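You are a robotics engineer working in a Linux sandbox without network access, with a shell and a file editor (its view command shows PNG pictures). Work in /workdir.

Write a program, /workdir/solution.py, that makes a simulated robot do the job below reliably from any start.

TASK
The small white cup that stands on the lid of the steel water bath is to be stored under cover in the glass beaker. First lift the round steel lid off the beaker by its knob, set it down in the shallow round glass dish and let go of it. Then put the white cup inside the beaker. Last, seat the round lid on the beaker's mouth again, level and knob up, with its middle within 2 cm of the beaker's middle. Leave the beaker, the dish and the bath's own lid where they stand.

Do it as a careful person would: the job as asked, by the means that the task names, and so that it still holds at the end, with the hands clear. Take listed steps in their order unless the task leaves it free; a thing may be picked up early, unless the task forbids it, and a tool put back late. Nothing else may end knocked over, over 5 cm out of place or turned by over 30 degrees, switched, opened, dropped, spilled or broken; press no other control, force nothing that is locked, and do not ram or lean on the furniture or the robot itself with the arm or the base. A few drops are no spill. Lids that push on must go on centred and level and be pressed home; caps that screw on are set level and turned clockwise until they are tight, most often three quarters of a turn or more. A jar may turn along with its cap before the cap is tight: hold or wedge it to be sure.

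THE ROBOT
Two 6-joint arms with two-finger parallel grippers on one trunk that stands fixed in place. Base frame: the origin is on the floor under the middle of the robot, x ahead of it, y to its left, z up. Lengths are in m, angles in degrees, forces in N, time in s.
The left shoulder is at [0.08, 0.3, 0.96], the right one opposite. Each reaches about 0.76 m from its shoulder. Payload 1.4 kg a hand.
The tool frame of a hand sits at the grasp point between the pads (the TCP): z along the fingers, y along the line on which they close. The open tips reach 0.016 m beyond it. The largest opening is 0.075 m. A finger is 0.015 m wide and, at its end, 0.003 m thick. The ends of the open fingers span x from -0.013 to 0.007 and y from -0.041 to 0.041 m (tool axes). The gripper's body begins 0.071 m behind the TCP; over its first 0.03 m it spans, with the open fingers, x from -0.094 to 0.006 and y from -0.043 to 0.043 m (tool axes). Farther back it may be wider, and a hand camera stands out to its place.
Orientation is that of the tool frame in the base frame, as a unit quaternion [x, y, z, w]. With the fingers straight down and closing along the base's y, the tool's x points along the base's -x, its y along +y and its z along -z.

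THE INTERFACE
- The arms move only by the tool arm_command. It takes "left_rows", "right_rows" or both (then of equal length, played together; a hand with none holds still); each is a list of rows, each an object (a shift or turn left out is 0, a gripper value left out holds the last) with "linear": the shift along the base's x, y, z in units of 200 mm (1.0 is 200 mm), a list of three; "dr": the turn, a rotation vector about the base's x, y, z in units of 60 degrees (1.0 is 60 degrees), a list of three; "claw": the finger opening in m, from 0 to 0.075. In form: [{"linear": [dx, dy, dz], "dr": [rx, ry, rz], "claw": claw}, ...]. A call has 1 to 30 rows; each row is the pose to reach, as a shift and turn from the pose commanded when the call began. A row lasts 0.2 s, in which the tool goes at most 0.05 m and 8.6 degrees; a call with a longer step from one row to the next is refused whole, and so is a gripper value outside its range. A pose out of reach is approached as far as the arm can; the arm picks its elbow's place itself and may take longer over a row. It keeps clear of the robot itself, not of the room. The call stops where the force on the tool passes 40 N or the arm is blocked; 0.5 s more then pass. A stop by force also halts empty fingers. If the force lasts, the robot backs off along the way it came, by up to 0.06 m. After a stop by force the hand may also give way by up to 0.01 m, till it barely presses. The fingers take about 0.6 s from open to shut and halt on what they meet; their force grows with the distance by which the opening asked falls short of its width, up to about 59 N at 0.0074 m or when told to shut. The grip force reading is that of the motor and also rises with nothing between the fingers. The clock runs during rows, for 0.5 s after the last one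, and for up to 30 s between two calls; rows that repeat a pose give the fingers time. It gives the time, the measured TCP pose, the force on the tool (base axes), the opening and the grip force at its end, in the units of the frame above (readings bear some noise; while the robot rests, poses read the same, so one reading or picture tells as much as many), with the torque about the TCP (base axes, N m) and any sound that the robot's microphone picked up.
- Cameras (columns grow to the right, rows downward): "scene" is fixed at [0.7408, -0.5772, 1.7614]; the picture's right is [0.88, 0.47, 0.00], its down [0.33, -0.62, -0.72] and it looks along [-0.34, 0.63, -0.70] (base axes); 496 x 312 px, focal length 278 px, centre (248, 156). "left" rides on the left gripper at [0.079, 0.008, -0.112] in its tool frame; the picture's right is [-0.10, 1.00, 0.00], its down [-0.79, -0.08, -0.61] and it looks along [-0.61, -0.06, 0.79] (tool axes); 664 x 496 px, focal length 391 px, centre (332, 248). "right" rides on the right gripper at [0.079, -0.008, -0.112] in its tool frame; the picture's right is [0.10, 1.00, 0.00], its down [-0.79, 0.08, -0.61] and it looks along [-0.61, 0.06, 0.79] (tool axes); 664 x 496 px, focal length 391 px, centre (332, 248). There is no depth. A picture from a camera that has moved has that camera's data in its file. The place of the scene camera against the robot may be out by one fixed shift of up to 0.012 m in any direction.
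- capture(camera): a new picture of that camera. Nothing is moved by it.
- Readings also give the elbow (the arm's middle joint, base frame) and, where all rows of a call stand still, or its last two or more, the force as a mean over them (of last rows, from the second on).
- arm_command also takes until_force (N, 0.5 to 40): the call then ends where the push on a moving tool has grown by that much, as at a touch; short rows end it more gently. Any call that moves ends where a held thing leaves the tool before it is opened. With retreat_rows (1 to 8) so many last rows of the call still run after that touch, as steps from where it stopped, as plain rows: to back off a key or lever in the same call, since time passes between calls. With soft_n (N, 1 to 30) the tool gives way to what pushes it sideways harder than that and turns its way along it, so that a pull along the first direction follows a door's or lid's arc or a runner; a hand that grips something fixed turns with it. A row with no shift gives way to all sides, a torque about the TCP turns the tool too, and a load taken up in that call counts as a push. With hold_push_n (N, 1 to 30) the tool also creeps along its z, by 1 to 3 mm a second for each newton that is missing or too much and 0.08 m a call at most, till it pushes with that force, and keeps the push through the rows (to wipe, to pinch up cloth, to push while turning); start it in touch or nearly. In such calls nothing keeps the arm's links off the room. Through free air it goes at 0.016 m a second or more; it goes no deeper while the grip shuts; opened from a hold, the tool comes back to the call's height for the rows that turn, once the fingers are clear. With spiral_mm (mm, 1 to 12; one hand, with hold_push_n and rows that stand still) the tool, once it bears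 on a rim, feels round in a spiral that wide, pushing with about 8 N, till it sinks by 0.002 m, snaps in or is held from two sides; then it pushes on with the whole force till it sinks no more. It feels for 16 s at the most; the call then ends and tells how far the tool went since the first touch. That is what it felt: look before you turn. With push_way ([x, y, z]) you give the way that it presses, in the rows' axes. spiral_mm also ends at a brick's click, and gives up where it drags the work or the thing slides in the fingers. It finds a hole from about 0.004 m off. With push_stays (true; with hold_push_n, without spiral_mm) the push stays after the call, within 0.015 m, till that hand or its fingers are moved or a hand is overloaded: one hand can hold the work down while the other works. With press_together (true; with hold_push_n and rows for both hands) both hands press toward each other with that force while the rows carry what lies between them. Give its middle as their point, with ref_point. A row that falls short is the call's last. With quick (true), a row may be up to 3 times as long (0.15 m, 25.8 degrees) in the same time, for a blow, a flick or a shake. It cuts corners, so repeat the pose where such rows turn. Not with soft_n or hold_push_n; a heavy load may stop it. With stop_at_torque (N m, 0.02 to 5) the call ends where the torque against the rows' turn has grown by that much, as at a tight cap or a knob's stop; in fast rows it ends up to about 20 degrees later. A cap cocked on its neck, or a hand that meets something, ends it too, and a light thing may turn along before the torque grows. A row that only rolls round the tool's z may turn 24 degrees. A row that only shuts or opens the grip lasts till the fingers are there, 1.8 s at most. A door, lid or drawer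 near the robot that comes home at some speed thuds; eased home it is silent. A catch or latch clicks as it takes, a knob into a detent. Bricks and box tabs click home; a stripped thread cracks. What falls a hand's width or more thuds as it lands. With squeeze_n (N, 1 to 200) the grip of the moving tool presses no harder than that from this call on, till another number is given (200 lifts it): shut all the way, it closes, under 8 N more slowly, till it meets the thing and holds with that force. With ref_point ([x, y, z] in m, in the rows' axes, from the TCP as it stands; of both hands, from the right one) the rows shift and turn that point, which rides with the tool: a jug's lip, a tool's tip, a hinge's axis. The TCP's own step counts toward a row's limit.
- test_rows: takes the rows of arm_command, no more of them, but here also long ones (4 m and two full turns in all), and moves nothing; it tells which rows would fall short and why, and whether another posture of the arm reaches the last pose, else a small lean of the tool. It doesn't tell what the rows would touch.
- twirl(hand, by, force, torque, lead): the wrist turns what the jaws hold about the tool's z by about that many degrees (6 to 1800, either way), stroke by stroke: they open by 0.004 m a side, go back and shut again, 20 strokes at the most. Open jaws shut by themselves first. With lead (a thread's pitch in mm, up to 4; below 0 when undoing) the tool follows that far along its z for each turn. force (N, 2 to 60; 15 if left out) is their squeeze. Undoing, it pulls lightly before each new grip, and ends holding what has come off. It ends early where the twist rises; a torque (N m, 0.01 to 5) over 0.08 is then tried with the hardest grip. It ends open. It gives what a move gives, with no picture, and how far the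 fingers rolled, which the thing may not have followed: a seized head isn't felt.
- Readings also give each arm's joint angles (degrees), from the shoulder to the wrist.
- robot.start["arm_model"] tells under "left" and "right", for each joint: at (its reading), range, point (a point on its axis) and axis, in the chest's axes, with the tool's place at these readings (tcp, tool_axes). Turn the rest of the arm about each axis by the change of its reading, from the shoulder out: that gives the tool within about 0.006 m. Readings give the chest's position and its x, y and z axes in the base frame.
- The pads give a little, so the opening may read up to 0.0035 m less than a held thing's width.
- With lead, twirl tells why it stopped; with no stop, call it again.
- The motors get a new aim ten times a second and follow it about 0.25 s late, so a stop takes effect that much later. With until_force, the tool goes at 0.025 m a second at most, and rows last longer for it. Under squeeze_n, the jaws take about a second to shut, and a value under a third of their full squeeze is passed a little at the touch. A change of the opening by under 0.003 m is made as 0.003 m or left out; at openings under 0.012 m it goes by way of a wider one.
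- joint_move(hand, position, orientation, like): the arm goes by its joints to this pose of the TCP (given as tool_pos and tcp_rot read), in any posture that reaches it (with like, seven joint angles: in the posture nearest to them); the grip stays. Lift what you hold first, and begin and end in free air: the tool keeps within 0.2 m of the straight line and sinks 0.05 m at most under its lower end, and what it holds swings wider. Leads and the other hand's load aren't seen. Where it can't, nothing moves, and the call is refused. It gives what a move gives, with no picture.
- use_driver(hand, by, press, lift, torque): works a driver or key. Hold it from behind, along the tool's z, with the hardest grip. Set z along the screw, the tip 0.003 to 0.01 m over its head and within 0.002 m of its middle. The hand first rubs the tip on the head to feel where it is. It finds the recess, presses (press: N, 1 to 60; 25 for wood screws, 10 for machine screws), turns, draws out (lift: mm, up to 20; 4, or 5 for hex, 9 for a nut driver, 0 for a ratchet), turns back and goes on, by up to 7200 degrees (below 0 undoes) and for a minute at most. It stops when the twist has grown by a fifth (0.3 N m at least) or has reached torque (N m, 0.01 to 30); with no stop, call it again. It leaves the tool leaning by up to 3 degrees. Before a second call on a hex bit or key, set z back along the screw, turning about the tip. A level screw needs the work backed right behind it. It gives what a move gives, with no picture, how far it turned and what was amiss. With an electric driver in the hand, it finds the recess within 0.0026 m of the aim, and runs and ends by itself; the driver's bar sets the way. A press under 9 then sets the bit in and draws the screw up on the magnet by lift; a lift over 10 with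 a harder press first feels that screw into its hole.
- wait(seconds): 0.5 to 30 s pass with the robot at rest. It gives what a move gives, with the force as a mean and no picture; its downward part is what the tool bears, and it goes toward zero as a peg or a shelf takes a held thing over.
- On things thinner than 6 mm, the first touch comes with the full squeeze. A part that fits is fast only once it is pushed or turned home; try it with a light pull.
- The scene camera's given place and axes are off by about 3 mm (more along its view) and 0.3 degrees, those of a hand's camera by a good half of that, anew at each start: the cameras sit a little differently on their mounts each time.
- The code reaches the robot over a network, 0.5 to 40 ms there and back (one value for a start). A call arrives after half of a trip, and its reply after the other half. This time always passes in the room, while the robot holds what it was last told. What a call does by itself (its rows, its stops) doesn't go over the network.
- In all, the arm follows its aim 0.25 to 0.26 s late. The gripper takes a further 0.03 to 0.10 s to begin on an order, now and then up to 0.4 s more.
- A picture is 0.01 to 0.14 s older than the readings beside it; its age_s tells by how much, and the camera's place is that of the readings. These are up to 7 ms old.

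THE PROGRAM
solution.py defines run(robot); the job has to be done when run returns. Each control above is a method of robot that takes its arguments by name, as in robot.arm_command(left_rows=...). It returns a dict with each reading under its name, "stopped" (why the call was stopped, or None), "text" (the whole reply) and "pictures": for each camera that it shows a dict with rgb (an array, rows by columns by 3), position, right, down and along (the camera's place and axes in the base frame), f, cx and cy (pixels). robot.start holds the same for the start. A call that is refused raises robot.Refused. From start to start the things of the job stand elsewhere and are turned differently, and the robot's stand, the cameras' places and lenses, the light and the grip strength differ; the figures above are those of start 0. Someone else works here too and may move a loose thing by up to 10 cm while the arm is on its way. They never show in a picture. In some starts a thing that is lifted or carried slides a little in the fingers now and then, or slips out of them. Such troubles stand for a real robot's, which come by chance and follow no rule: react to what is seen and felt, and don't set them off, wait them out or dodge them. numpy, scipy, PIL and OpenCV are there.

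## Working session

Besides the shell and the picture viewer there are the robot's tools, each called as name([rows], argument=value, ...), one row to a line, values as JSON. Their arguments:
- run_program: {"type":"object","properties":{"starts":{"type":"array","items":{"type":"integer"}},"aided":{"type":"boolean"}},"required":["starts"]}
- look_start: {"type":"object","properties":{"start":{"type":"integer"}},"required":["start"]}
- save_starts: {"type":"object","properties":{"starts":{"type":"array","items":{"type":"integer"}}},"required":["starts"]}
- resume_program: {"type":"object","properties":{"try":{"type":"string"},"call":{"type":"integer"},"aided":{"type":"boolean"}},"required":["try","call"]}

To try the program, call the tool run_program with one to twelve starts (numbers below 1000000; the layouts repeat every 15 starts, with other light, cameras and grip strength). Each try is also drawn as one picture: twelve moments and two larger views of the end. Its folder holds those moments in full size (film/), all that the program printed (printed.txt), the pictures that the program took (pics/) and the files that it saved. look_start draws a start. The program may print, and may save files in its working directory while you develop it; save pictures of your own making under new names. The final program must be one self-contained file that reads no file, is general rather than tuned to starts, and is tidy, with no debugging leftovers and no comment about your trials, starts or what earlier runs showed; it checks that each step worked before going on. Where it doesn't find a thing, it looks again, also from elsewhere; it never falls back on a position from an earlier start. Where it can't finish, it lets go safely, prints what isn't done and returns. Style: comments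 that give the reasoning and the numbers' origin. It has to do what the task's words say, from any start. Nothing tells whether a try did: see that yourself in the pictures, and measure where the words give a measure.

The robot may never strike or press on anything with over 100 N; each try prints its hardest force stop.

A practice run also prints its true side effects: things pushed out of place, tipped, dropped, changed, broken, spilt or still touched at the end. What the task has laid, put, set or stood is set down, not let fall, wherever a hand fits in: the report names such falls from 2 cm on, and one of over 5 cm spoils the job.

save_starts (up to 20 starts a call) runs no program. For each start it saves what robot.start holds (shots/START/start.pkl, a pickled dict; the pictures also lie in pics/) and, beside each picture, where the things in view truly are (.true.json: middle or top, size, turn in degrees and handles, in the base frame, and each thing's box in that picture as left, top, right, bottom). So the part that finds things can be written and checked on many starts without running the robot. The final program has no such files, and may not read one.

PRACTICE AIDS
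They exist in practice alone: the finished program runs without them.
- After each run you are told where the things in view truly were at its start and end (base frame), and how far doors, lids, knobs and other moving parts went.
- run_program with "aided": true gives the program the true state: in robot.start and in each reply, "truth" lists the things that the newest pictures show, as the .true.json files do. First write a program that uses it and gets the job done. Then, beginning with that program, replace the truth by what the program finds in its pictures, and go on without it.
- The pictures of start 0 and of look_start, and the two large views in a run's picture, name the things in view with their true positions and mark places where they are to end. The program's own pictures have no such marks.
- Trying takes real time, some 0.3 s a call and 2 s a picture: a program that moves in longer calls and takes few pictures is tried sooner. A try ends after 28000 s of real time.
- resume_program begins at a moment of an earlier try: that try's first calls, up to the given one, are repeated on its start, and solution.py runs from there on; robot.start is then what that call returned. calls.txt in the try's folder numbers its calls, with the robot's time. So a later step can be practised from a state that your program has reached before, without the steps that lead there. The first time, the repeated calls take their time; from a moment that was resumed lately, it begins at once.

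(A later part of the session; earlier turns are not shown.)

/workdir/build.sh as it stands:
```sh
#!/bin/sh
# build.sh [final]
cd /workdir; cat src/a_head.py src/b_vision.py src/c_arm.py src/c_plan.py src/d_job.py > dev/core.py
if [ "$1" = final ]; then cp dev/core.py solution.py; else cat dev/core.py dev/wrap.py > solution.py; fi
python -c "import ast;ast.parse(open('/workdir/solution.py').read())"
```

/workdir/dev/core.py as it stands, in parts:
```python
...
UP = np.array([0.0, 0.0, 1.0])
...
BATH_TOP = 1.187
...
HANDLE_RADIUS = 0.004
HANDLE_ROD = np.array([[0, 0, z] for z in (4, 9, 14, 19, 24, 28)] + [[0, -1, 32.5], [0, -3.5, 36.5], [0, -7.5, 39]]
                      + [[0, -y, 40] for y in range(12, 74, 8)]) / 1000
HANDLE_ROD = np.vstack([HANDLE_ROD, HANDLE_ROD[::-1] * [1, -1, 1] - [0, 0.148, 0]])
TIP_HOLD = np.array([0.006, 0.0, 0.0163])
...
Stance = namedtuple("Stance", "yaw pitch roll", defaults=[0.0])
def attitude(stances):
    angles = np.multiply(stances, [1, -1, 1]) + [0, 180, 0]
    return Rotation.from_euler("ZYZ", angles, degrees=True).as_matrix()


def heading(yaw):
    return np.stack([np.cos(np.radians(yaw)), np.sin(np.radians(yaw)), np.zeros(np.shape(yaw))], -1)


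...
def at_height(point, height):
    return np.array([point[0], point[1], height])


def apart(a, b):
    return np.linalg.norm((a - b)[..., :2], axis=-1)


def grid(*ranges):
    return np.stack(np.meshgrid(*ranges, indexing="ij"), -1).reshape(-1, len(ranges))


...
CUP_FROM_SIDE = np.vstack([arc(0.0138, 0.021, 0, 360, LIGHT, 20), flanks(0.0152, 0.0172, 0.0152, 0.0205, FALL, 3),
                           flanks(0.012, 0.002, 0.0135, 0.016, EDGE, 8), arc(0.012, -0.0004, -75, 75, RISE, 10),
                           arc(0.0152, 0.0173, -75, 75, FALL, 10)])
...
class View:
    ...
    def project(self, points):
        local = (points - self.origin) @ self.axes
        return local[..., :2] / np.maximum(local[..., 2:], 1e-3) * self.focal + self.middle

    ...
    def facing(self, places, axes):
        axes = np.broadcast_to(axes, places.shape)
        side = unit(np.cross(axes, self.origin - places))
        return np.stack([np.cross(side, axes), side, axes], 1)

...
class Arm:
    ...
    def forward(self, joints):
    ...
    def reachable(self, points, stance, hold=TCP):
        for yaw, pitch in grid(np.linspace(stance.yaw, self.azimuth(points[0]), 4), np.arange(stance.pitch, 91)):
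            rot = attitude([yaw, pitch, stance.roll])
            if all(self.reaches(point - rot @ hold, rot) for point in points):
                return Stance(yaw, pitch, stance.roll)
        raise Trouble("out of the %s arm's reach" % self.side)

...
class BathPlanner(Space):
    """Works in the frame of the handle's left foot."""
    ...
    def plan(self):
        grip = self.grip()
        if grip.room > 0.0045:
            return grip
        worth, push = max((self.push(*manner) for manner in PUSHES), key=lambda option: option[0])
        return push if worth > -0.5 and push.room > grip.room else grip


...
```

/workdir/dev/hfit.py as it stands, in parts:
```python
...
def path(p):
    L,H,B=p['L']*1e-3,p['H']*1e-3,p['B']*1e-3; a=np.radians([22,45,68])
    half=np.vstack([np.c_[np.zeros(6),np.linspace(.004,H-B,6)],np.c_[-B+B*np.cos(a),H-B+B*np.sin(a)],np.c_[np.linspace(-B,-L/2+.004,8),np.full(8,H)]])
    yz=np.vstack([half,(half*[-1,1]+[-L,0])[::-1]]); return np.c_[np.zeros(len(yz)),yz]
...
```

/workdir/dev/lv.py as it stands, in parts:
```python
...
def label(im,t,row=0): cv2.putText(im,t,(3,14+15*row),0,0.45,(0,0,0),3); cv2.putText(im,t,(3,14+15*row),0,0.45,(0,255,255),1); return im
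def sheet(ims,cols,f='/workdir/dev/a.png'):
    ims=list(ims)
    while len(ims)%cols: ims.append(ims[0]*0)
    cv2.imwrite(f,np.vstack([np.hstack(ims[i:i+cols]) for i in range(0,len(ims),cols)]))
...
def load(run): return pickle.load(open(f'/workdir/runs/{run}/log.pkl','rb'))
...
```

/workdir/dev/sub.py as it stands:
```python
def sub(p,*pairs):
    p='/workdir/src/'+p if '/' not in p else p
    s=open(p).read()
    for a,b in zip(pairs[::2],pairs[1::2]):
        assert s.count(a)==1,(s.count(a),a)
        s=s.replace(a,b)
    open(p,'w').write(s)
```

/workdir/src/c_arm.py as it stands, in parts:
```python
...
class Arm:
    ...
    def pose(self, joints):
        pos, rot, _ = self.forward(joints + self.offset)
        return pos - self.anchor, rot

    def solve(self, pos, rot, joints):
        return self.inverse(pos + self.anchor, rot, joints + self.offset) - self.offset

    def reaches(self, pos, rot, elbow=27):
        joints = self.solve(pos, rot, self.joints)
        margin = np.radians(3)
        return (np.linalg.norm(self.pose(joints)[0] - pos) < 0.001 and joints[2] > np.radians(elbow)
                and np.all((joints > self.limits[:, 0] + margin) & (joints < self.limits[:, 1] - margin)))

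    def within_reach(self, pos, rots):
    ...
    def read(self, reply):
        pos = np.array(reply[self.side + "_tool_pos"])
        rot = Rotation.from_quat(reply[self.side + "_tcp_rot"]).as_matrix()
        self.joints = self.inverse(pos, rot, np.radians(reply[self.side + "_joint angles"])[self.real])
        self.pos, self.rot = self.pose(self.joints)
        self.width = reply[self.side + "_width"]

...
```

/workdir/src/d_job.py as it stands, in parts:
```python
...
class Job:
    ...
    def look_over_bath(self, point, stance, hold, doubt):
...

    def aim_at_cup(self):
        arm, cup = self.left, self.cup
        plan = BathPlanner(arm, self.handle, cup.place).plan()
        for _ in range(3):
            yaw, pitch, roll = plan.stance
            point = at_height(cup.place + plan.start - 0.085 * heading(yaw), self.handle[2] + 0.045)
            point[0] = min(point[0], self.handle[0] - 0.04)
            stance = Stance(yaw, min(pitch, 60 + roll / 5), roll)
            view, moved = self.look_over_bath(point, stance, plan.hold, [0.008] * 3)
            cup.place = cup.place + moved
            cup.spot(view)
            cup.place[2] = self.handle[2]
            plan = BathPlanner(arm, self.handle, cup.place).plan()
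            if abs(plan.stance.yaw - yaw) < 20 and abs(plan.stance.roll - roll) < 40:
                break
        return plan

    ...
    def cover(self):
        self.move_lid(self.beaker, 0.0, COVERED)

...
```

run_program(starts=[63,3,67,59], aided=true)

```text
start 63: the program ran to its end; ended at 85 s after 46 calls; force stops 0; side effects: none; picture: runs/033_start63/film.png
truly, at the start (base frame, m): plug middle [0.554, -0.229, 1.008], turned 95.0 degrees; petri dish middle [0.56, -0.372, 0.907], turned 5.0 degrees; small white cup middle [0.619, 0.335, 1.198], turned -90.0 degrees; lab beaker middle [0.554, -0.231, 0.947], turned 95.0 degrees; air pump middle [0.483, 0.504, 0.949], turned -15.0 degrees; steel bath lid middle [0.615, 0.16, 1.207], turned -90.0 degrees
truly, at the end (base frame, m): plug middle [0.554, -0.229, 1.008], turned 95.0 degrees; petri dish middle [0.56, -0.372, 0.907], turned 5.0 degrees; small white cup middle [0.619, 0.335, 1.198], turned -90.0 degrees; lab beaker middle [0.554, -0.231, 0.947], turned 95.0 degrees; steel bath lid middle [0.615, 0.16, 1.207], turned -90.0 degrees; air pump middle [0.483, 0.504, 0.949], turned -15.0 degrees; beige feed hose middle [0.598, 0.706, 1.414]; beige supply hose middle [0.75, 0.487, 1.125]; warming bath cord middle [0.942, -0.183, 1.148]
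right 76 42:0.0 36:0.1 32:0.3 28:0.5 25:0.3 22:0.5
right 80 42:0.2 36:0.0 32:0.2 28:-0.4 25:-3.2 22:-1.5
right 84 42:-1.0 36:-1.0 32:-1.9 28:-2.4 25:-3.2 22:-5.3
left 76 42:0.2 36:0.1 32:0.2 28:0.1 25:0.3 22:-0.4
left 80 42:0.4 36:0.2 32:-0.1 28:0.4 25:0.2 22:0.2
left 84 42:0.4 36:-0.0 32:0.1 28:0.1 25:0.3 22:0.0

start 3: the program ran to its end; ended at 84 s after 46 calls; force stops 0; side effects: none; picture: runs/033_start3/film.png
truly, at the start (base frame, m): plug middle [0.554, -0.229, 1.008], turned 95.0 degrees; petri dish middle [0.56, -0.372, 0.907], turned 5.0 degrees; small white cup middle [0.619, 0.335, 1.198], turned -90.0 degrees; lab beaker middle [0.554, -0.231, 0.947], turned 95.0 degrees; air pump middle [0.483, 0.504, 0.949], turned -15.0 degrees; air pump knob middle [0.468, 0.503, 1.004], turned to 0.0 degrees (shut 0.0, open 270.0); outer rig lead middle [0.384, 0.697, 0.781]; inner rig lead middle [0.387, 0.722, 0.779]
truly, at the end (base frame, m): plug middle [0.554, -0.229, 1.008], turned 95.0 degrees; petri dish middle [0.56, -0.372, 0.907], turned 5.0 degrees; small white cup middle [0.619, 0.335, 1.198], turned -90.0 degrees; lab beaker middle [0.554, -0.231, 0.947], turned 95.0 degrees; rotameter valve middle [0.61, 0.403, 1.288], turned to 0.0 degrees (shut 0.0, open 270.0); steel bath lid middle [0.615, 0.16, 1.207], turned -90.0 degrees; air pump knob middle [0.468, 0.503, 1.004], turned to 0.0 degrees (shut 0.0, open 270.0); air pump middle [0.483, 0.504, 0.949], turned -15.0 degrees; beige feed hose middle [0.598, 0.706, 1.414]; beige supply hose middle [0.75, 0.487, 1.125]; warming bath cord middle [0.942, -0.183, 1.148]
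truly, parts that move: air pump knob turns from 0 (shut) to 270 (open) degrees: 0 at the start, 0 to 0 on the way, 0 at the end; rotameter valve turns from 0 (shut) to 270 (open) degrees: 0 at the start, 0 to 0 on the way, 0 at the end
right 76 42:-0.1 36:-0.0 32:0.2 28:-0.1 25:-0.1 22:-0.0
right 80 42:0.0 36:-0.0 32:0.0 28:0.1 25:-2.3 22:-3.2
right 84 42:0.1 36:-0.6 32:-1.0 28:-2.9 25:-4.7 22:-5.8
left 76 42:0.3 36:0.2 32:0.5 28:0.3 25:0.0 22:0.2
left 80 42:0.3 36:0.2 32:0.2 28:0.2 25:-0.1 22:-0.1
left 84 42:0.2 36:0.1 32:0.1 28:0.3 25:0.1 22:-0.1

start 67: the program crashed; ended at 0 s after 1 calls; force stops 0; side effects: none; picture: runs/033_start67/film.png
truly, at the start (base frame, m): plug middle [0.513, -0.386, 1.008], turned 111.0 degrees; petri dish middle [0.467, -0.498, 0.907], turned -93.0 degrees; small white cup middle [0.619, 0.235, 1.198], turned -90.0 degrees; lab beaker middle [0.514, -0.388, 0.947], turned 111.0 degrees; air pump middle [0.483, 0.404, 0.949], turned -15.0 degrees; air pump knob middle [0.468, 0.403, 1.004], turned to 0.0 degrees (shut 0.0, open 270.0); outer rig lead middle [0.384, 0.597, 0.781]; inner rig lead middle [0.387, 0.622, 0.779]; beige pump hose middle [0.661, 0.537, 0.913]
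truly, at the end (base frame, m): plug middle [0.513, -0.386, 1.008], turned 111.0 degrees; petri dish middle [0.467, -0.498, 0.907], turned -93.0 degrees; small white cup middle [0.619, 0.235, 1.198], turned -90.0 degrees; lab beaker middle [0.514, -0.388, 0.947], turned 111.0 degrees; air pump middle [0.483, 0.404, 0.949], turned -15.0 degrees; air pump knob middle [0.468, 0.403, 1.004], turned to 0.0 degrees (shut 0.0, open 270.0); outer rig lead middle [0.384, 0.597, 0.781]; inner rig lead middle [0.387, 0.622, 0.779]; beige pump hose middle [0.661, 0.537, 0.913]
truly, parts that move: air pump knob turns from 0 (shut) to 270 (open) degrees: 0 at the start, 0 to 0 on the way, 0 at the end
Traceback (most recent call last):
  File "solution.py", line 1180, in run
    to([0,-15,95,80,90,0],8); to([-10,-15,60,80,90,0],12)
    ~~^^^^^^^^^^^^^^^^^^^^^^
  File "solution.py", line 1176, in to
    rep=robot.arm_command(**{side+'_rows':rows+rows[-1:]*2}); a.read(rep); S.update(P=p,Q=r)
Refused: row 1 steps farther than a row can; nothing moved

start 59: the program ran to its end; ended at 85 s after 46 calls; force stops 0; side effects: none; picture: runs/033_start59/film.png
truly, at the start (base frame, m): plug middle [0.387, -0.158, 1.008], turned 116.0 degrees; petri dish middle [0.472, -0.335, 0.907], turned 102.0 degrees; small white cup middle [0.569, 0.385, 1.198], turned -90.0 degrees; lab beaker middle [0.388, -0.16, 0.947], turned 116.0 degrees; steel bath lid middle [0.565, 0.21, 1.207], turned -90.0 degrees; air pump knob middle [0.418, 0.553, 1.004], turned to 0.0 degrees (shut 0.0, open 270.0); air pump middle [0.433, 0.554, 0.949], turned -15.0 degrees; rotameter valve middle [0.56, 0.453, 1.288], turned to 0.0 degrees (shut 0.0, open 270.0)
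truly, at the end (base frame, m): plug middle [0.387, -0.158, 1.008], turned 116.0 degrees; petri dish middle [0.472, -0.335, 0.907], turned 102.0 degrees; small white cup middle [0.569, 0.385, 1.198], turned -90.0 degrees; rotameter valve middle [0.56, 0.453, 1.288], turned to 0.0 degrees (shut 0.0, open 270.0); steel bath lid middle [0.565, 0.21, 1.207], turned -90.0 degrees; centre boss thumb screw middle [0.652, 0.538, 1.226], turned to -0.0 degrees (shut 0.0, open 180.0); upper boss thumb screw middle [0.652, 0.538, 1.369], turned to -0.0 degrees (shut 0.0, open 180.0); upper boss wing screw middle [0.673, 0.535, 1.401], turned to 0.0 degrees (shut 0.0, open 180.0); centre boss wing screw middle [0.694, 0.553, 1.263], turned to 0.0 degrees (shut 0.0, open 180.0); air pump knob middle [0.418, 0.553, 1.004], turned to 0.0 degrees (shut 0.0, open 270.0); lower boss wing screw middle [0.673, 0.535, 1.151], turned to 0.0 degrees (shut 0.0, open 180.0); lower boss thumb screw middle [0.652, 0.538, 1.114], turned to -0.0 degrees (shut 0.0, open 180.0); beige supply hose middle [0.7, 0.537, 1.125]; warming bath switch middle [0.752, 0.204, 1.231], turned to 10.0 degrees (shut -10.0, open 10.0); warming bath return hose middle [0.673, 0.08, 1.283]; air pump middle [0.433, 0.554, 0.949], turned -15.0 degrees
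truly, parts that move: air pump knob turns from 0 (shut) to 270 (open) degrees: 0 at the start, 0 to 0 on the way, 0 at the end; rotameter valve turns from 0 (shut) to 270 (open) degrees: 0 at the start, 0 to 0 on the way, 0 at the end; lower boss thumb screw turns from 0 (shut) to 180 (open) degrees: -0 at the start, -0 to -0 on the way, -0 at the end; centre boss thumb screw turns from 0 (shut) to 180 (open) degrees: -0 at the start, -0 to -0 on the way, -0 at the end; upper boss thumb screw turns from 0 (shut) to 180 (open) degrees: -0 at the start, -0 to -0 on the way, -0 at the end; lower boss wing screw turns from 0 (shut) to 180 (open) degrees: 0 at the start, 0 to 0 on the way, 0 at the end; centre boss wing screw turns from 0 (shut) to 180 (open) degrees: 0 at the start, 0 to 0 on the way, 0 at the end; upper boss wing screw turns from 0 (shut) to 180 (open) degrees: 0 at the start, 0 to 0 on the way, 0 at the end
right 76 42:0.1 36:-0.0 32:0.3 28:0.4 25:0.3 22:0.0
right 80 42:0.4 36:0.3 32:0.1 28:0.2 25:0.2 22:-0.0
right 84 42:0.5 36:0.2 32:0.3 28:0.1 25:0.2 22:-0.0
left 76 42:0.2 36:0.1 32:-0.3 28:-0.3 25:-0.2 22:0.0
left 80 42:0.1 36:0.1 32:0.2 28:0.1 25:0.3 22:0.2
left 84 42:0.2 36:0.7 32:0.1 28:0.1 25:-0.1 22:-0.9
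```

```bash
cd /workdir; grep -n "reaches(" src/*.py; python - <<'E'
exec(open('dev/sub.py').read())
sub('c_arm.py','''    def reaches(self, pos, rot, elbow=27):
        joints = self.solve(pos, rot, self.joints)
        margin = np.radians(3)
        return (np.linalg.norm(self.pose(joints)[0] - pos) < 0.001 and joints[2] > np.radians(elbow)
                and np.all((joints > self.limits[:, 0] + margin) & (joints < self.limits[:, 1] - margin)))
''','''    def reaches(self, pos, rot):
        joints = self.solve(pos, rot, self.joints)
        elbow, spare = np.degrees(joints[2]), np.degrees(np.abs(self.limits.T - joints).min(0))
        wrist_margin = 6 + np.degrees(max(self.offset[3], 0)) + max(42 - elbow, 0) / 2
        return (np.linalg.norm(self.pose(joints)[0] - pos) < 0.001 and elbow > 27 and spare.min() > 3
                and spare[3] > wrist_margin)
''')
sub('c_arm.py','''np.degrees(np.abs(self.limits.T - joints).min(0))''','''np.degrees(((self.limits.T - joints) * [[-1], [1]]).min(0))''')
E
./build.sh; python - <<'E'
import sys; sys.path.insert(0,'/workdir/dev')
from lv import *
L=load('028_start63'); ims=[]
for e in L:
    if e[0]=='view' and any(abs(e[5]-t)<1 for t in (148,155,165,193,201)): ims.append(label(cv2.resize(np.ascontiguousarray(e[2][0]['rgb'][::-1,::-1,::-1]),None,fx=.6,fy=.6,interpolation=cv2.INTER_AREA),'%.0f'%e[5]))
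sheet(ims,3,'/workdir/dev/b.png')
E
```

```text
src/c_arm.py:60:    def reaches(self, pos, rot, elbow=27):
src/c_arm.py:76:            if all(self.reaches(point - rot @ hold, rot) for point in points):
src/c_plan.py:77:            if room[i] > 0.003 and self.arm.reaches(points[i] - rot @ hold, rot):
```

View /workdir/dev/b.png

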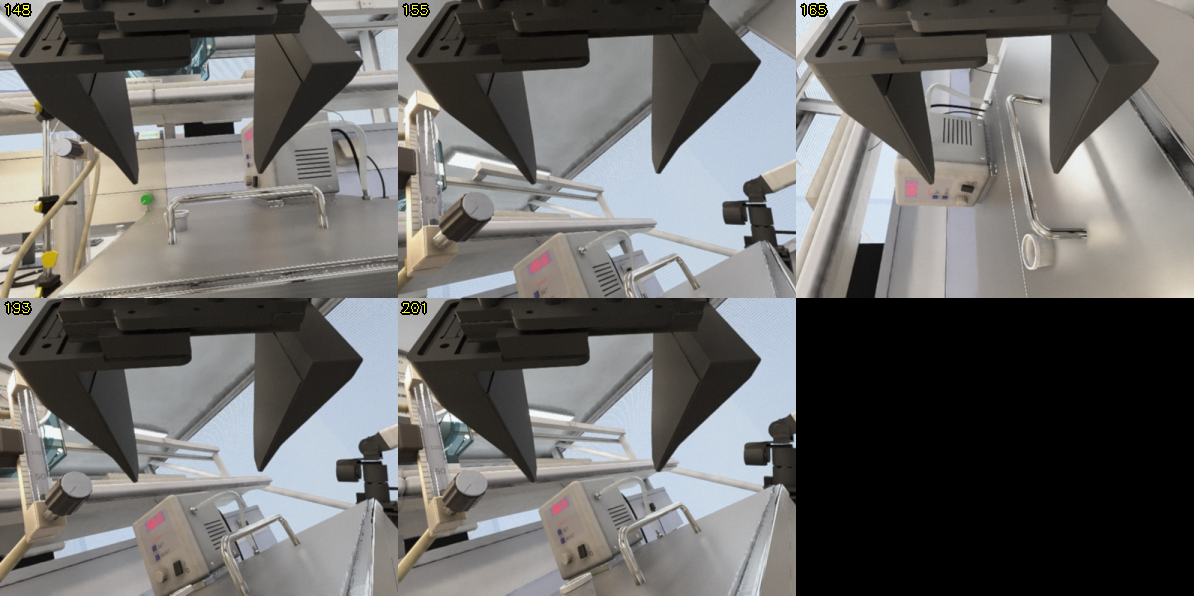

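```bash
cd /workdir; sed -n 1,60p dev/sim.py | cut -c1-200; cat > dev/lookpose.py <<'E'
import sys,glob; sys.path.insert(0,'/workdir/dev')
from lv import *
L=load('028_start63')
class R: start=L[0][1]
a=Arm(R,'left'); pic=R.start['pictures']['left']
for H in ([.595,.3,BATH_TOP],[.595,.2,BATH_TOP],[.545,.4,BATH_TOP]):
  H=np.array(H)
  a.joints=a.solve(np.array([.45,.3,1.26]),attitude([0,60,0]),np.radians([0,10,60,50,90,0]))
  for c in ([0,0],[33,-36],[34,-23],[46,-17],[60,-7],[20,-15],[-4,-81],[-60,-30],[70,20],[-50,20]):
    cup=H+[.024,.035,0]+np.r_[c,0]/1e3; plan=BathPlanner(a,H,cup).plan(); yaw,pitch,roll=plan.stance; out=[]
    for mode in (0,1):
        point=at_height(cup+plan.start-0.085*heading(yaw),H[2]+.045); point[0]=min(point[0],H[0]-.04)
        st=Stance(yaw,min(pitch,60+roll/5),roll)
        back=0
        if mode:
            for back in range(9):
                rot=attitude(st); p=point-[back*.01,0,0]+max(0,(rot@(plan.hold-a.eye))[2])*UP
                if a.reaches(p-rot@plan.hold,rot): break
            point=point-[back*.01,0,0]
        s=a.reachable([point],st,plan.hold); p=point+max(0,(attitude(s)@(plan.hold-a.eye))[2])*UP; s=a.reachable([p],s,plan.hold); rot=attitude(s)
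        v=View(pic,p-rot@plan.hold,rot,a.eye,a.eye_axes,0.037); uv=v.project(cup); hv=v.project(H+HANDLE_ROD)
        out.append('%s b%d cup %s handle in %.1f'%([int(x) for x in s],back,uv.astype(int),np.mean((hv>0).all(1)&(hv<[664,496]).all(1))))
    print(H[:2]*1e3,c,[int(x) for x in plan.stance],'|',' | '.join(out))
E
python dev/lookpose.py
```

```text
import pickle,sys,time
exec(open('/workdir/dev/core.py').read())
class R0: start=pickle.load(open('/workdir/shots/0/start.pkl','rb'))
l=Arm(R0,'left')
first=np.array([[.619,.335,1.187],[.569,.385,1.187],[.619,.235,1.187],[.569,.435,1.187]][int(sys.argv[1])]); foot=first+[-.024,-.035,0]
C=eval(sys.argv[2]) if len(sys.argv)>2 else [(0,0),(-57,-16),(-70,-38),(-8,-59),(-5,-78),(10,-59),(21,-76),(30,-52),(45,-66),(46,-24),(52,-60),(60,0)]
for d in C:
    c=first+np.r_[d,0]/1e3; o=''; t=time.time()
    for k in range(6):
        P=BathPlanner(l,foot,c); p=P.plan(); rot=attitude(p.stance)
        o+=' (%d,%d) %d,%d,%d%s r%.0f %s'%(*((c-first)[:2]*1e3).round(),*p.stance,'o' if p.width>.05 else '',p.room*1e3,'' if l.reaches(c+p.start-rot@p.hold,rot) else ' UNREACH')
        if p.stroke is None: o+='GRIP d%d'%(np.linalg.norm(p.start[:2])*1e3+.5); break
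        a=np.degrees(np.arctan2(p.stroke[1],p.stroke[0]))-p.stance.yaw; face=0 if a<45 else 90
        o+='%d>'%(a-89.5); side=heading(p.stance.yaw+face); ah=heading(p.stance.yaw+face-90); c=c+side*(p.stroke@side-.004)+.2*ah*(p.stroke@ah)
    print(o,'%.0fs'%(time.time()-t),flush=True)
[595.0 300.0] [0, 0] [-24, 86, 4] | [-24, 70, 4] b0 cup [321  43] handle in 1.0 | [-24, 60, 4] b8 cup [383 120] handle in 1.0
[595.0 300.0] [33, -36] [-52, 82, 20] | [-52, 87, 20] b0 cup [ 336 -123] handle in 0.8 | [-52, 85, 20] b8 cup [ 455 -151] handle in 0.6
[595.0 300.0] [34, -23] [-44, 86, 20] | [-44, 81, 20] b0 cup [350 -52] handle in 1.0 | [-44, 74, 20] b8 cup [456 -26] handle in 1.0
[595.0 300.0] [46, -17] [-40, 82, 30] | [-40, 75, 30] b0 cup [364  -3] handle in 1.0 | [-40, 66, 30] b8 cup [469  17] handle in 1.0
[595.0 300.0] [60, -7] [-24, 78, 24] | [-24, 66, 24] b0 cup [364  75] handle in 1.0 | [-24, 64, 24] b1 cup [376  84] handle in 1.0
[595.0 300.0] [20, -15] [-40, 82, 20] | [-40, 78, 20] b0 cup [337 -14] handle in 1.0 | [-40, 70, 20] b8 cup [440  16] handle in 1.0
[595.0 300.0] [-4, -81] [8, 76, 90] | [8, 76, 90] b0 cup [242 118] handle in 1.0 | [8, 76, 90] b0 cup [242 118] handle in 1.0
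[595.0 300.0] [-60, -30] [0, 58, 0] | [0, 58, 0] b0 cup [332 116] handle in 1.0 | [0, 58, 0] b0 cup [332 116] handle in 1.0
[595.0 300.0] [70, 20] [-6, 82, 24] | [-6, 64, 24] b0 cup [349  99] handle in 1.0 | [-6, 64, 24] b0 cup [349  99] handle in 1.0
[595.0 300.0] [-50, 20] [0, 60, 0] | [0, 60, 0] b0 cup [331 110] handle in 1.0 | [0, 60, 0] b0 cup [331 110] handle in 1.0
[595.0 200.0] [0, 0] [-24, 86, 4] | [-24, 65, 4] b0 cup [327  79] handle in 1.0 | [-24, 60, 4] b3 cup [354 113] handle in 1.0
[595.0 200.0] [33, -36] [-52, 78, 20] | [-52, 78, 20] b0 cup [368 -26] handle in 1.0 | [-52, 67, 20] b8 cup [489  17] handle in 1.0
[595.0 200.0] [34, -23] [-44, 86, 20] | [-44, 72, 20] b0 cup [376  19] handle in 1.0 | [-44, 64, 20] b5 cup [448  55] handle in 1.0
[595.0 200.0] [46, -17] [-40, 82, 30] | [-40, 66, 30] b0 cup [395  51] handle in 1.0 | [-40, 66, 30] b0 cup [395  51] handle in 1.0
[595.0 200.0] [60, -7] [-21, 76, 20] | [-21, 64, 20] b0 cup [365  93] handle in 1.0 | [-21, 64, 20] b0 cup [365  93] handle in 1.0
[595.0 200.0] [20, -15] [-40, 82, 20] | [-40, 70, 20] b0 cup [358  39] handle in 1.0 | [-40, 64, 20] b4 cup [416  66] handle in 1.0
[595.0 200.0] [-4, -81] [8, 76, 90] | [8, 76, 90] b0 cup [242 118] handle in 1.0 | [8, 76, 90] b0 cup [242 118] handle in 1.0
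[595.0 200.0] [-60, -30] [-3, 60, 0] | [-3, 60, 0] b0 cup [331 110] handle in 1.0 | [-3, 60, 0] b0 cup [331 110] handle in 1.0
[595.0 200.0] [70, 20] [-6, 82, 24] | [-6, 64, 24] b0 cup [349  99] handle in 1.0 | [-6, 64, 24] b0 cup [349  99] handle in 1.0
[595.0 200.0] [-50, 20] [0, 60, 0] | [0, 60, 0] b0 cup [331 110] handle in 1.0 | [0, 60, 0] b0 cup [331 110] handle in 1.0
[545.0 400.0] [0, 0] [-24, 86, 4] | [-24, 76, 4] b0 cup [313   0] handle in 1.0 | [-24, 73, 4] b8 cup [374  30] handle in 1.0
[545.0 400.0] [33, -36] [0, 80, 90] | [0, 78, 90] b0 cup [221  81] handle in 1.0 | [0, 78, 90] b0 cup [221  81] handle in 1.0
[545.0 400.0] [34, -23] [-44, 86, 20] | [-23, 85, 20] b0 cup [254 -77] handle in 0.9 | [-21, 65, 20] b8 cup [384  92] handle in 1.0
[545.0 400.0] [46, -17] [-40, 82, 30] | [-40, 84, 30] b0 cup [325 -73] handle in 1.0 | [-19, 66, 30] b8 cup [388  81] handle in 1.0
[545.0 400.0] [60, -7] [-21, 76, 20] | [-21, 69, 20] b0 cup [353  63] handle in 1.0 | [-21, 65, 20] b8 cup [406  85] handle in 1.0
[545.0 400.0] [20, -15] [-40, 82, 20] | [-40, 86, 20] b0 cup [304 -96] handle in 0.9 | [-18, 64, 20] b8 cup [373  99] handle in 1.0
[545.0 400.0] [-4, -81] [8, 76, 90] | [8, 76, 90] b0 cup [242 118] handle in 1.0 | [8, 76, 90] b0 cup [242 118] handle in 1.0
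[545.0 400.0] [-60, -30] [0, 58, 0] | [0, 58, 0] b0 cup [332 116] handle in 1.0 | [0, 58, 0] b0 cup [332 116] handle in 1.0
[545.0 400.0] [70, 20] [0, 72, 24] | [0, 64, 24] b0 cup [342 103] handle in 1.0 | [0, 64, 24] b0 cup [342 103] handle in 1.0
[545.0 400.0] [-50, 20] [3, 58, 0] | [3, 58, 0] b0 cup [332 116] handle in 1.0 | [3, 58, 0] b0 cup [332 116] handle in 1.0
```

```bash
cd /workdir; python - <<'E'
exec(open('dev/sub.py').read())
sub('d_job.py','''    def aim_at_cup(self):
        arm, cup = self.left, self.cup
        plan = BathPlanner(arm, self.handle, cup.place).plan()
        for _ in range(3):
            yaw, pitch, roll = plan.stance
            point = at_height(cup.place + plan.start - 0.085 * heading(yaw), self.handle[2] + 0.045)
            point[0] = min(point[0], self.handle[0] - 0.04)
            stance = Stance(yaw, min(pitch, 60 + roll / 5), roll)
            view, moved = self.look_over_bath(point, stance, plan.hold, [0.008] * 3)
''','''    def vantage(self, plan):
        _, pitch, roll = plan.stance
        for yaw in np.linspace(plan.stance.yaw, 0, 7):
            point = at_height(self.cup.place + plan.start - 0.085 * heading(yaw), self.handle[2] + 0.045)
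            point[0] = min(point[0], self.handle[0] - 0.04)
            rot = attitude([yaw, min(pitch, 68 + roll / 10), roll])
            if self.left.reaches(point + 0.015 * UP - rot @ plan.hold, rot):
                break
        return point, Stance(yaw, min(pitch, 60 + roll / 5), roll)

    def aim_at_cup(self):
        arm, cup = self.left, self.cup
        plan = BathPlanner(arm, self.handle, cup.place).plan()
        for _ in range(3):
            yaw, _, roll = plan.stance
            view, moved = self.look_over_bath(*self.vantage(plan), plan.hold, [0.008] * 3)
''')
E
./build.sh; cat > dev/lookpose.py <<'E'
import sys,glob; sys.path.insert(0,'/workdir/dev')
from lv import *
L=load('028_start63')
class R: start=L[0][1]
J=Job(R); a=J.left; pic=R.start['pictures']['left']
def show(point,st,hold,cup,H):
        s=a.reachable([point],st,hold); p=point+max(0,(attitude(s)@(hold-a.eye))[2])*UP; s=a.reachable([p],s,hold); rot=attitude(s)
        v=View(pic,p-rot@hold,rot,a.eye,a.eye_axes,0.037); uv=v.project(cup); hv=v.project(H+HANDLE_ROD)
        return '%s cup %s handle in %.1f'%([int(x) for x in s],uv.astype(int),np.mean((hv>0).all(1)&(hv<[664,496]).all(1)))
for H in ([.595,.3,BATH_TOP],[.595,.2,BATH_TOP],[.545,.4,BATH_TOP]):
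  H=np.array(H); J.handle=H
  a.joints=a.solve(np.array([.45,.3,1.26]),attitude([0,60,0]),np.radians([0,10,60,50,90,0]))
  for offset, yaw in (([-0.085, -0.02, 0.055], 0), ([-0.085, 0.04, 0.055], -30), ([-0.12, -0.07, 0.07], 0)):
      print('find',show(H+offset,Stance(yaw,60),TIP_HOLD,H+[.024,.035,0],H),show(H+offset,Stance(yaw,60),TIP_HOLD,H+[-.06,.035,0],H))
  for c in ([0,0],[33,-36],[34,-23],[46,-17],[60,-7],[20,-15],[-4,-81],[-60,-30],[70,20],[-50,20]):
    J.cup.place=cup=H+[.024,.035,0]+np.r_[c,0]/1e3; plan=BathPlanner(a,H,cup).plan()
    print(H[:2]*1e3,c,[int(x) for x in plan.stance],'|',show(*J.vantage(plan),plan.hold,cup,H))
E
python dev/lookpose.py
```

```text
find [0, 60, 0] cup [420  95] handle in 1.0 [0, 60, 0] cup [456  45] handle in 1.0
find [-30, 70, 0] cup [417  24] handle in 1.0 [-30, 70, 0] cup [338  -9] handle in 1.0
find [0, 61, 0] cup [483  73] handle in 1.0 [0, 61, 0] cup [541  23] handle in 1.0
[595.0 300.0] [0, 0] [-24, 86, 4] | [-20, 68, 4] cup [324  60] handle in 1.0
[595.0 300.0] [33, -36] [-52, 82, 20] | [-26, 66, 20] cup [360  73] handle in 1.0
[595.0 300.0] [34, -23] [-44, 86, 20] | [-29, 69, 20] cup [365  48] handle in 1.0
[595.0 300.0] [46, -17] [-40, 82, 30] | [-33, 69, 30] cup [376  40] handle in 1.0
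[595.0 300.0] [60, -7] [-24, 78, 24] | [-24, 66, 24] cup [364  75] handle in 1.0
[595.0 300.0] [20, -15] [-40, 82, 20] | [-26, 68, 20] cup [353  59] handle in 1.0
[595.0 300.0] [-4, -81] [8, 76, 90] | [8, 76, 90] cup [242 118] handle in 1.0
[595.0 300.0] [-60, -30] [0, 58, 0] | [0, 58, 0] cup [332 116] handle in 1.0
[595.0 300.0] [70, 20] [-6, 82, 24] | [-6, 64, 24] cup [349  99] handle in 1.0
[595.0 300.0] [-50, 20] [0, 60, 0] | [0, 60, 0] cup [331 110] handle in 1.0
find [0, 64, 0] cup [420  71] handle in 1.0 [0, 64, 0] cup [458  21] handle in 1.0
find [-30, 64, 0] cup [416  67] handle in 1.0 [-30, 64, 0] cup [341  33] handle in 1.0
find [0, 68, 0] cup [487  24] handle in 1.0 [0, 68, 0] cup [552 -26] handle in 1.0
[595.0 200.0] [0, 0] [-24, 86, 4] | [-24, 65, 4] cup [327  79] handle in 1.0
[595.0 200.0] [33, -36] [-52, 78, 20] | [-34, 66, 20] cup [369  70] handle in 1.0
[595.0 200.0] [34, -23] [-44, 86, 20] | [-36, 68, 20] cup [376  52] handle in 1.0
[595.0 200.0] [46, -17] [-40, 82, 30] | [-40, 66, 30] cup [395  51] handle in 1.0
[595.0 200.0] [60, -7] [-21, 76, 20] | [-21, 64, 20] cup [365  93] handle in 1.0
[595.0 200.0] [20, -15] [-40, 82, 20] | [-40, 70, 20] cup [358  39] handle in 1.0
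[595.0 200.0] [-4, -81] [8, 76, 90] | [8, 76, 90] cup [242 118] handle in 1.0
[595.0 200.0] [-60, -30] [-3, 60, 0] | [-3, 60, 0] cup [331 110] handle in 1.0
[595.0 200.0] [70, 20] [-6, 82, 24] | [-6, 64, 24] cup [349  99] handle in 1.0
[595.0 200.0] [-50, 20] [0, 60, 0] | [0, 60, 0] cup [331 110] handle in 1.0
find [0, 60, 0] cup [420  95] handle in 1.0 [0, 60, 0] cup [456  45] handle in 1.0
find [-30, 78, 0] cup [420 -45] handle in 0.9 [-30, 78, 0] cup [333 -81] handle in 0.9
find [0, 60, 0] cup [482  78] handle in 1.0 [0, 60, 0] cup [540  28] handle in 1.0
[545.0 400.0] [0, 0] [-24, 86, 4] | [-16, 68, 4] cup [325  59] handle in 1.0
[545.0 400.0] [33, -36] [0, 80, 90] | [0, 78, 90] cup [221  81] handle in 1.0
[545.0 400.0] [34, -23] [-44, 86, 20] | [-22, 66, 20] cup [366  70] handle in 1.0
[545.0 400.0] [46, -17] [-40, 82, 30] | [-26, 67, 30] cup [374  56] handle in 1.0
[545.0 400.0] [60, -7] [-21, 76, 20] | [-21, 69, 20] cup [353  63] handle in 1.0
[545.0 400.0] [20, -15] [-40, 82, 20] | [-20, 65, 20] cup [358  78] handle in 1.0
[545.0 400.0] [-4, -81] [8, 76, 90] | [8, 76, 90] cup [242 118] handle in 1.0
[545.0 400.0] [-60, -30] [0, 58, 0] | [0, 58, 0] cup [332 116] handle in 1.0
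[545.0 400.0] [70, 20] [0, 72, 24] | [0, 64, 24] cup [342 103] handle in 1.0
[545.0 400.0] [-50, 20] [3, 58, 0] | [0, 58, 0] cup [331 116] handle in 1.0
```

```bash
cd /workdir; cat > dev/cover.py <<'E'
import sys,glob,itertools; sys.path.insert(0,'/workdir/dev')
from lv import *
L=load('028_start63')
class R: start=L[0][1]
J=Job(R); a=J.left; a.offset[3]=np.radians(3); a.anchor=a.forward(a.home+a.offset)[0]-a.forward(a.home)[0]; pic=R.start['pictures']['left']
C=grid(np.arange(-.08,.125,.01),np.arange(-.075,.058,.01),[0]); C=C[(apart(C,np.array([.024,.035,0]))<.105)&(cdist(C[:,:2],[[0,0]])[:,0]>.019)]
def seen(H,offset,yaw,pitch):
    point=H+offset; hold=TIP_HOLD
    s=a.reachable([point],Stance(yaw,pitch),hold); p=point+max(0,(attitude(s)@(hold-a.eye))[2])*UP; s=a.reachable([p],s,hold); rot=attitude(s)
    v=View(pic,p-rot@hold,rot,a.eye,a.eye_axes,0.075)
    w=2*HANDLE_RADIUS*v.focal/np.linalg.norm(H-v.origin); hv=v.project(H+HANDLE_ROD); hin=np.mean((hv>0).all(1)&(hv<[664,496]).all(1))
    cv2.polylines(v.free,[hv.round().astype(np.int32)],False,0,int(w)+2)
    P=(H+C)[:,None]+CUP_FROM_SIDE[:,:3]@v.facing(H+C,UP); uv=v.project(P).astype(np.float32)
    f=cv2.remap(v.free,uv[...,0],uv[...,1],cv2.INTER_NEAREST).mean(1)
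    return (f>.8)&(hin>.95),s.pitch
HS=[np.array(h) for h in ([.595,.3,BATH_TOP],[.595,.2,BATH_TOP],[.545,.4,BATH_TOP],[.545,.25,BATH_TOP])]
a.joints=a.solve(np.array([.45,.3,1.26]),attitude([0,60,0]),np.radians([0,10,60,50,90,0]))
def ev(c): r=[seen(H,np.array(c[:3]),c[3],c[4]) for H in HS]; return np.concatenate([x[0] for x in r]),[int(x[1]) for x in r]
old=[(-0.085,-0.02,0.055,0,60),(-0.085,0.04,0.055,-30,60),(-0.12,-0.07,0.07,0,60)]
S=[ev(c) for c in old]; print([(s[0].mean().round(2),s[1]) for s in S],np.any([s[0] for s in S],0).mean())
cand=[(x,y,z,yaw,55) for x in (-.09,-.12,-.15) for y in (-.06,-.02,.03,.06) for z in (.055,) for yaw in (-20,0,15)]
T={c:ev(c) for c in cand}
first=S[0][0]
best=sorted(((np.mean(first|T[b][0]|T[c][0])+.2*np.mean(first*1+T[b][0]+T[c][0]>1),b,c) for b,c in itertools.combinations(cand,2)),reverse=True)[:6]
for s,b,c in best: print(round(s,3),np.mean(first|T[b][0]|T[c][0]).round(3),b,T[b][1],c,T[c][1])
E
python dev/cover.py
```

```text
[(np.float64(0.8), [60, 63, 60, 60]), (np.float64(0.64), [69, 63, 79, 60]), (np.float64(0.79), [60, 67, 60, 60])] 0.9672897196261683
1.178 0.995 (-0.09, -0.06, 0.055, 15, 55) [63, 73, 56, 63] (-0.09, 0.06, 0.055, -20, 55) [64, 60, 72, 58]
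1.178 0.996 (-0.09, -0.06, 0.055, 15, 55) [63, 73, 56, 63] (-0.09, 0.03, 0.055, -20, 55) [63, 60, 68, 57]
1.177 0.995 (-0.09, -0.06, 0.055, 15, 55) [63, 73, 56, 63] (-0.12, 0.06, 0.055, -20, 55) [62, 58, 72, 57]
1.176 0.995 (-0.09, 0.03, 0.055, -20, 55) [63, 60, 68, 57] (-0.12, -0.06, 0.055, 15, 55) [60, 70, 55, 61]
1.176 0.994 (-0.09, 0.06, 0.055, -20, 55) [64, 60, 72, 58] (-0.12, -0.06, 0.055, 15, 55) [60, 70, 55, 61]
1.176 0.996 (-0.09, -0.06, 0.055, 15, 55) [63, 73, 56, 63] (-0.15, 0.06, 0.055, -20, 55) [60, 56, 74, 57]
```

```bash
cd /workdir; python - <<'E'
s=open('dev/cover.py').read().split('cand=')[0]
exec(s)
for p in (55,57,60):
    S=[ev(c+(p,)) for c in [(-0.085,-0.02,0.055,0),(-0.09,0.03,0.055,-20),(-0.12,-0.06,0.055,15)]]; print([(s[0].mean().round(2),s[1]) for s in S],np.any([s[0] for s in S],0).mean())
E
python - <<'E'
exec(open('dev/sub.py').read())
sub('d_job.py','''(([-0.085, -0.02, 0.055], 0), ([-0.085, 0.04, 0.055], -30), ([-0.12, -0.07, 0.07], 0)):
            view, _ = self.look_over_bath(self.handle + offset, Stance(yaw, 60), TIP_HOLD''','''(([-0.085, -0.02, 0.055], 0), ([-0.09, 0.03, 0.055], -20), ([-0.12, -0.06, 0.055], 15)):
            view, _ = self.look_over_bath(self.handle + offset, Stance(yaw, 57), TIP_HOLD''')
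E
./build.sh
```

```text
[(np.float64(0.8), [60, 63, 60, 60]), (np.float64(0.64), [69, 63, 79, 60]), (np.float64(0.79), [60, 67, 60, 60])] 0.9672897196261683
[(np.float64(0.82), [59, 63, 57, 57]), (np.float64(0.84), [63, 60, 68, 57]), (np.float64(0.8), [60, 70, 55, 61])] 0.9953271028037384
[(np.float64(0.82), [59, 63, 57, 57]), (np.float64(0.84), [63, 60, 68, 57]), (np.float64(0.81), [60, 70, 57, 61])] 0.9953271028037384
[(np.float64(0.8), [60, 63, 60, 60]), (np.float64(0.84), [63, 60, 68, 60]), (np.float64(0.81), [60, 70, 60, 61])] 0.9953271028037384
```

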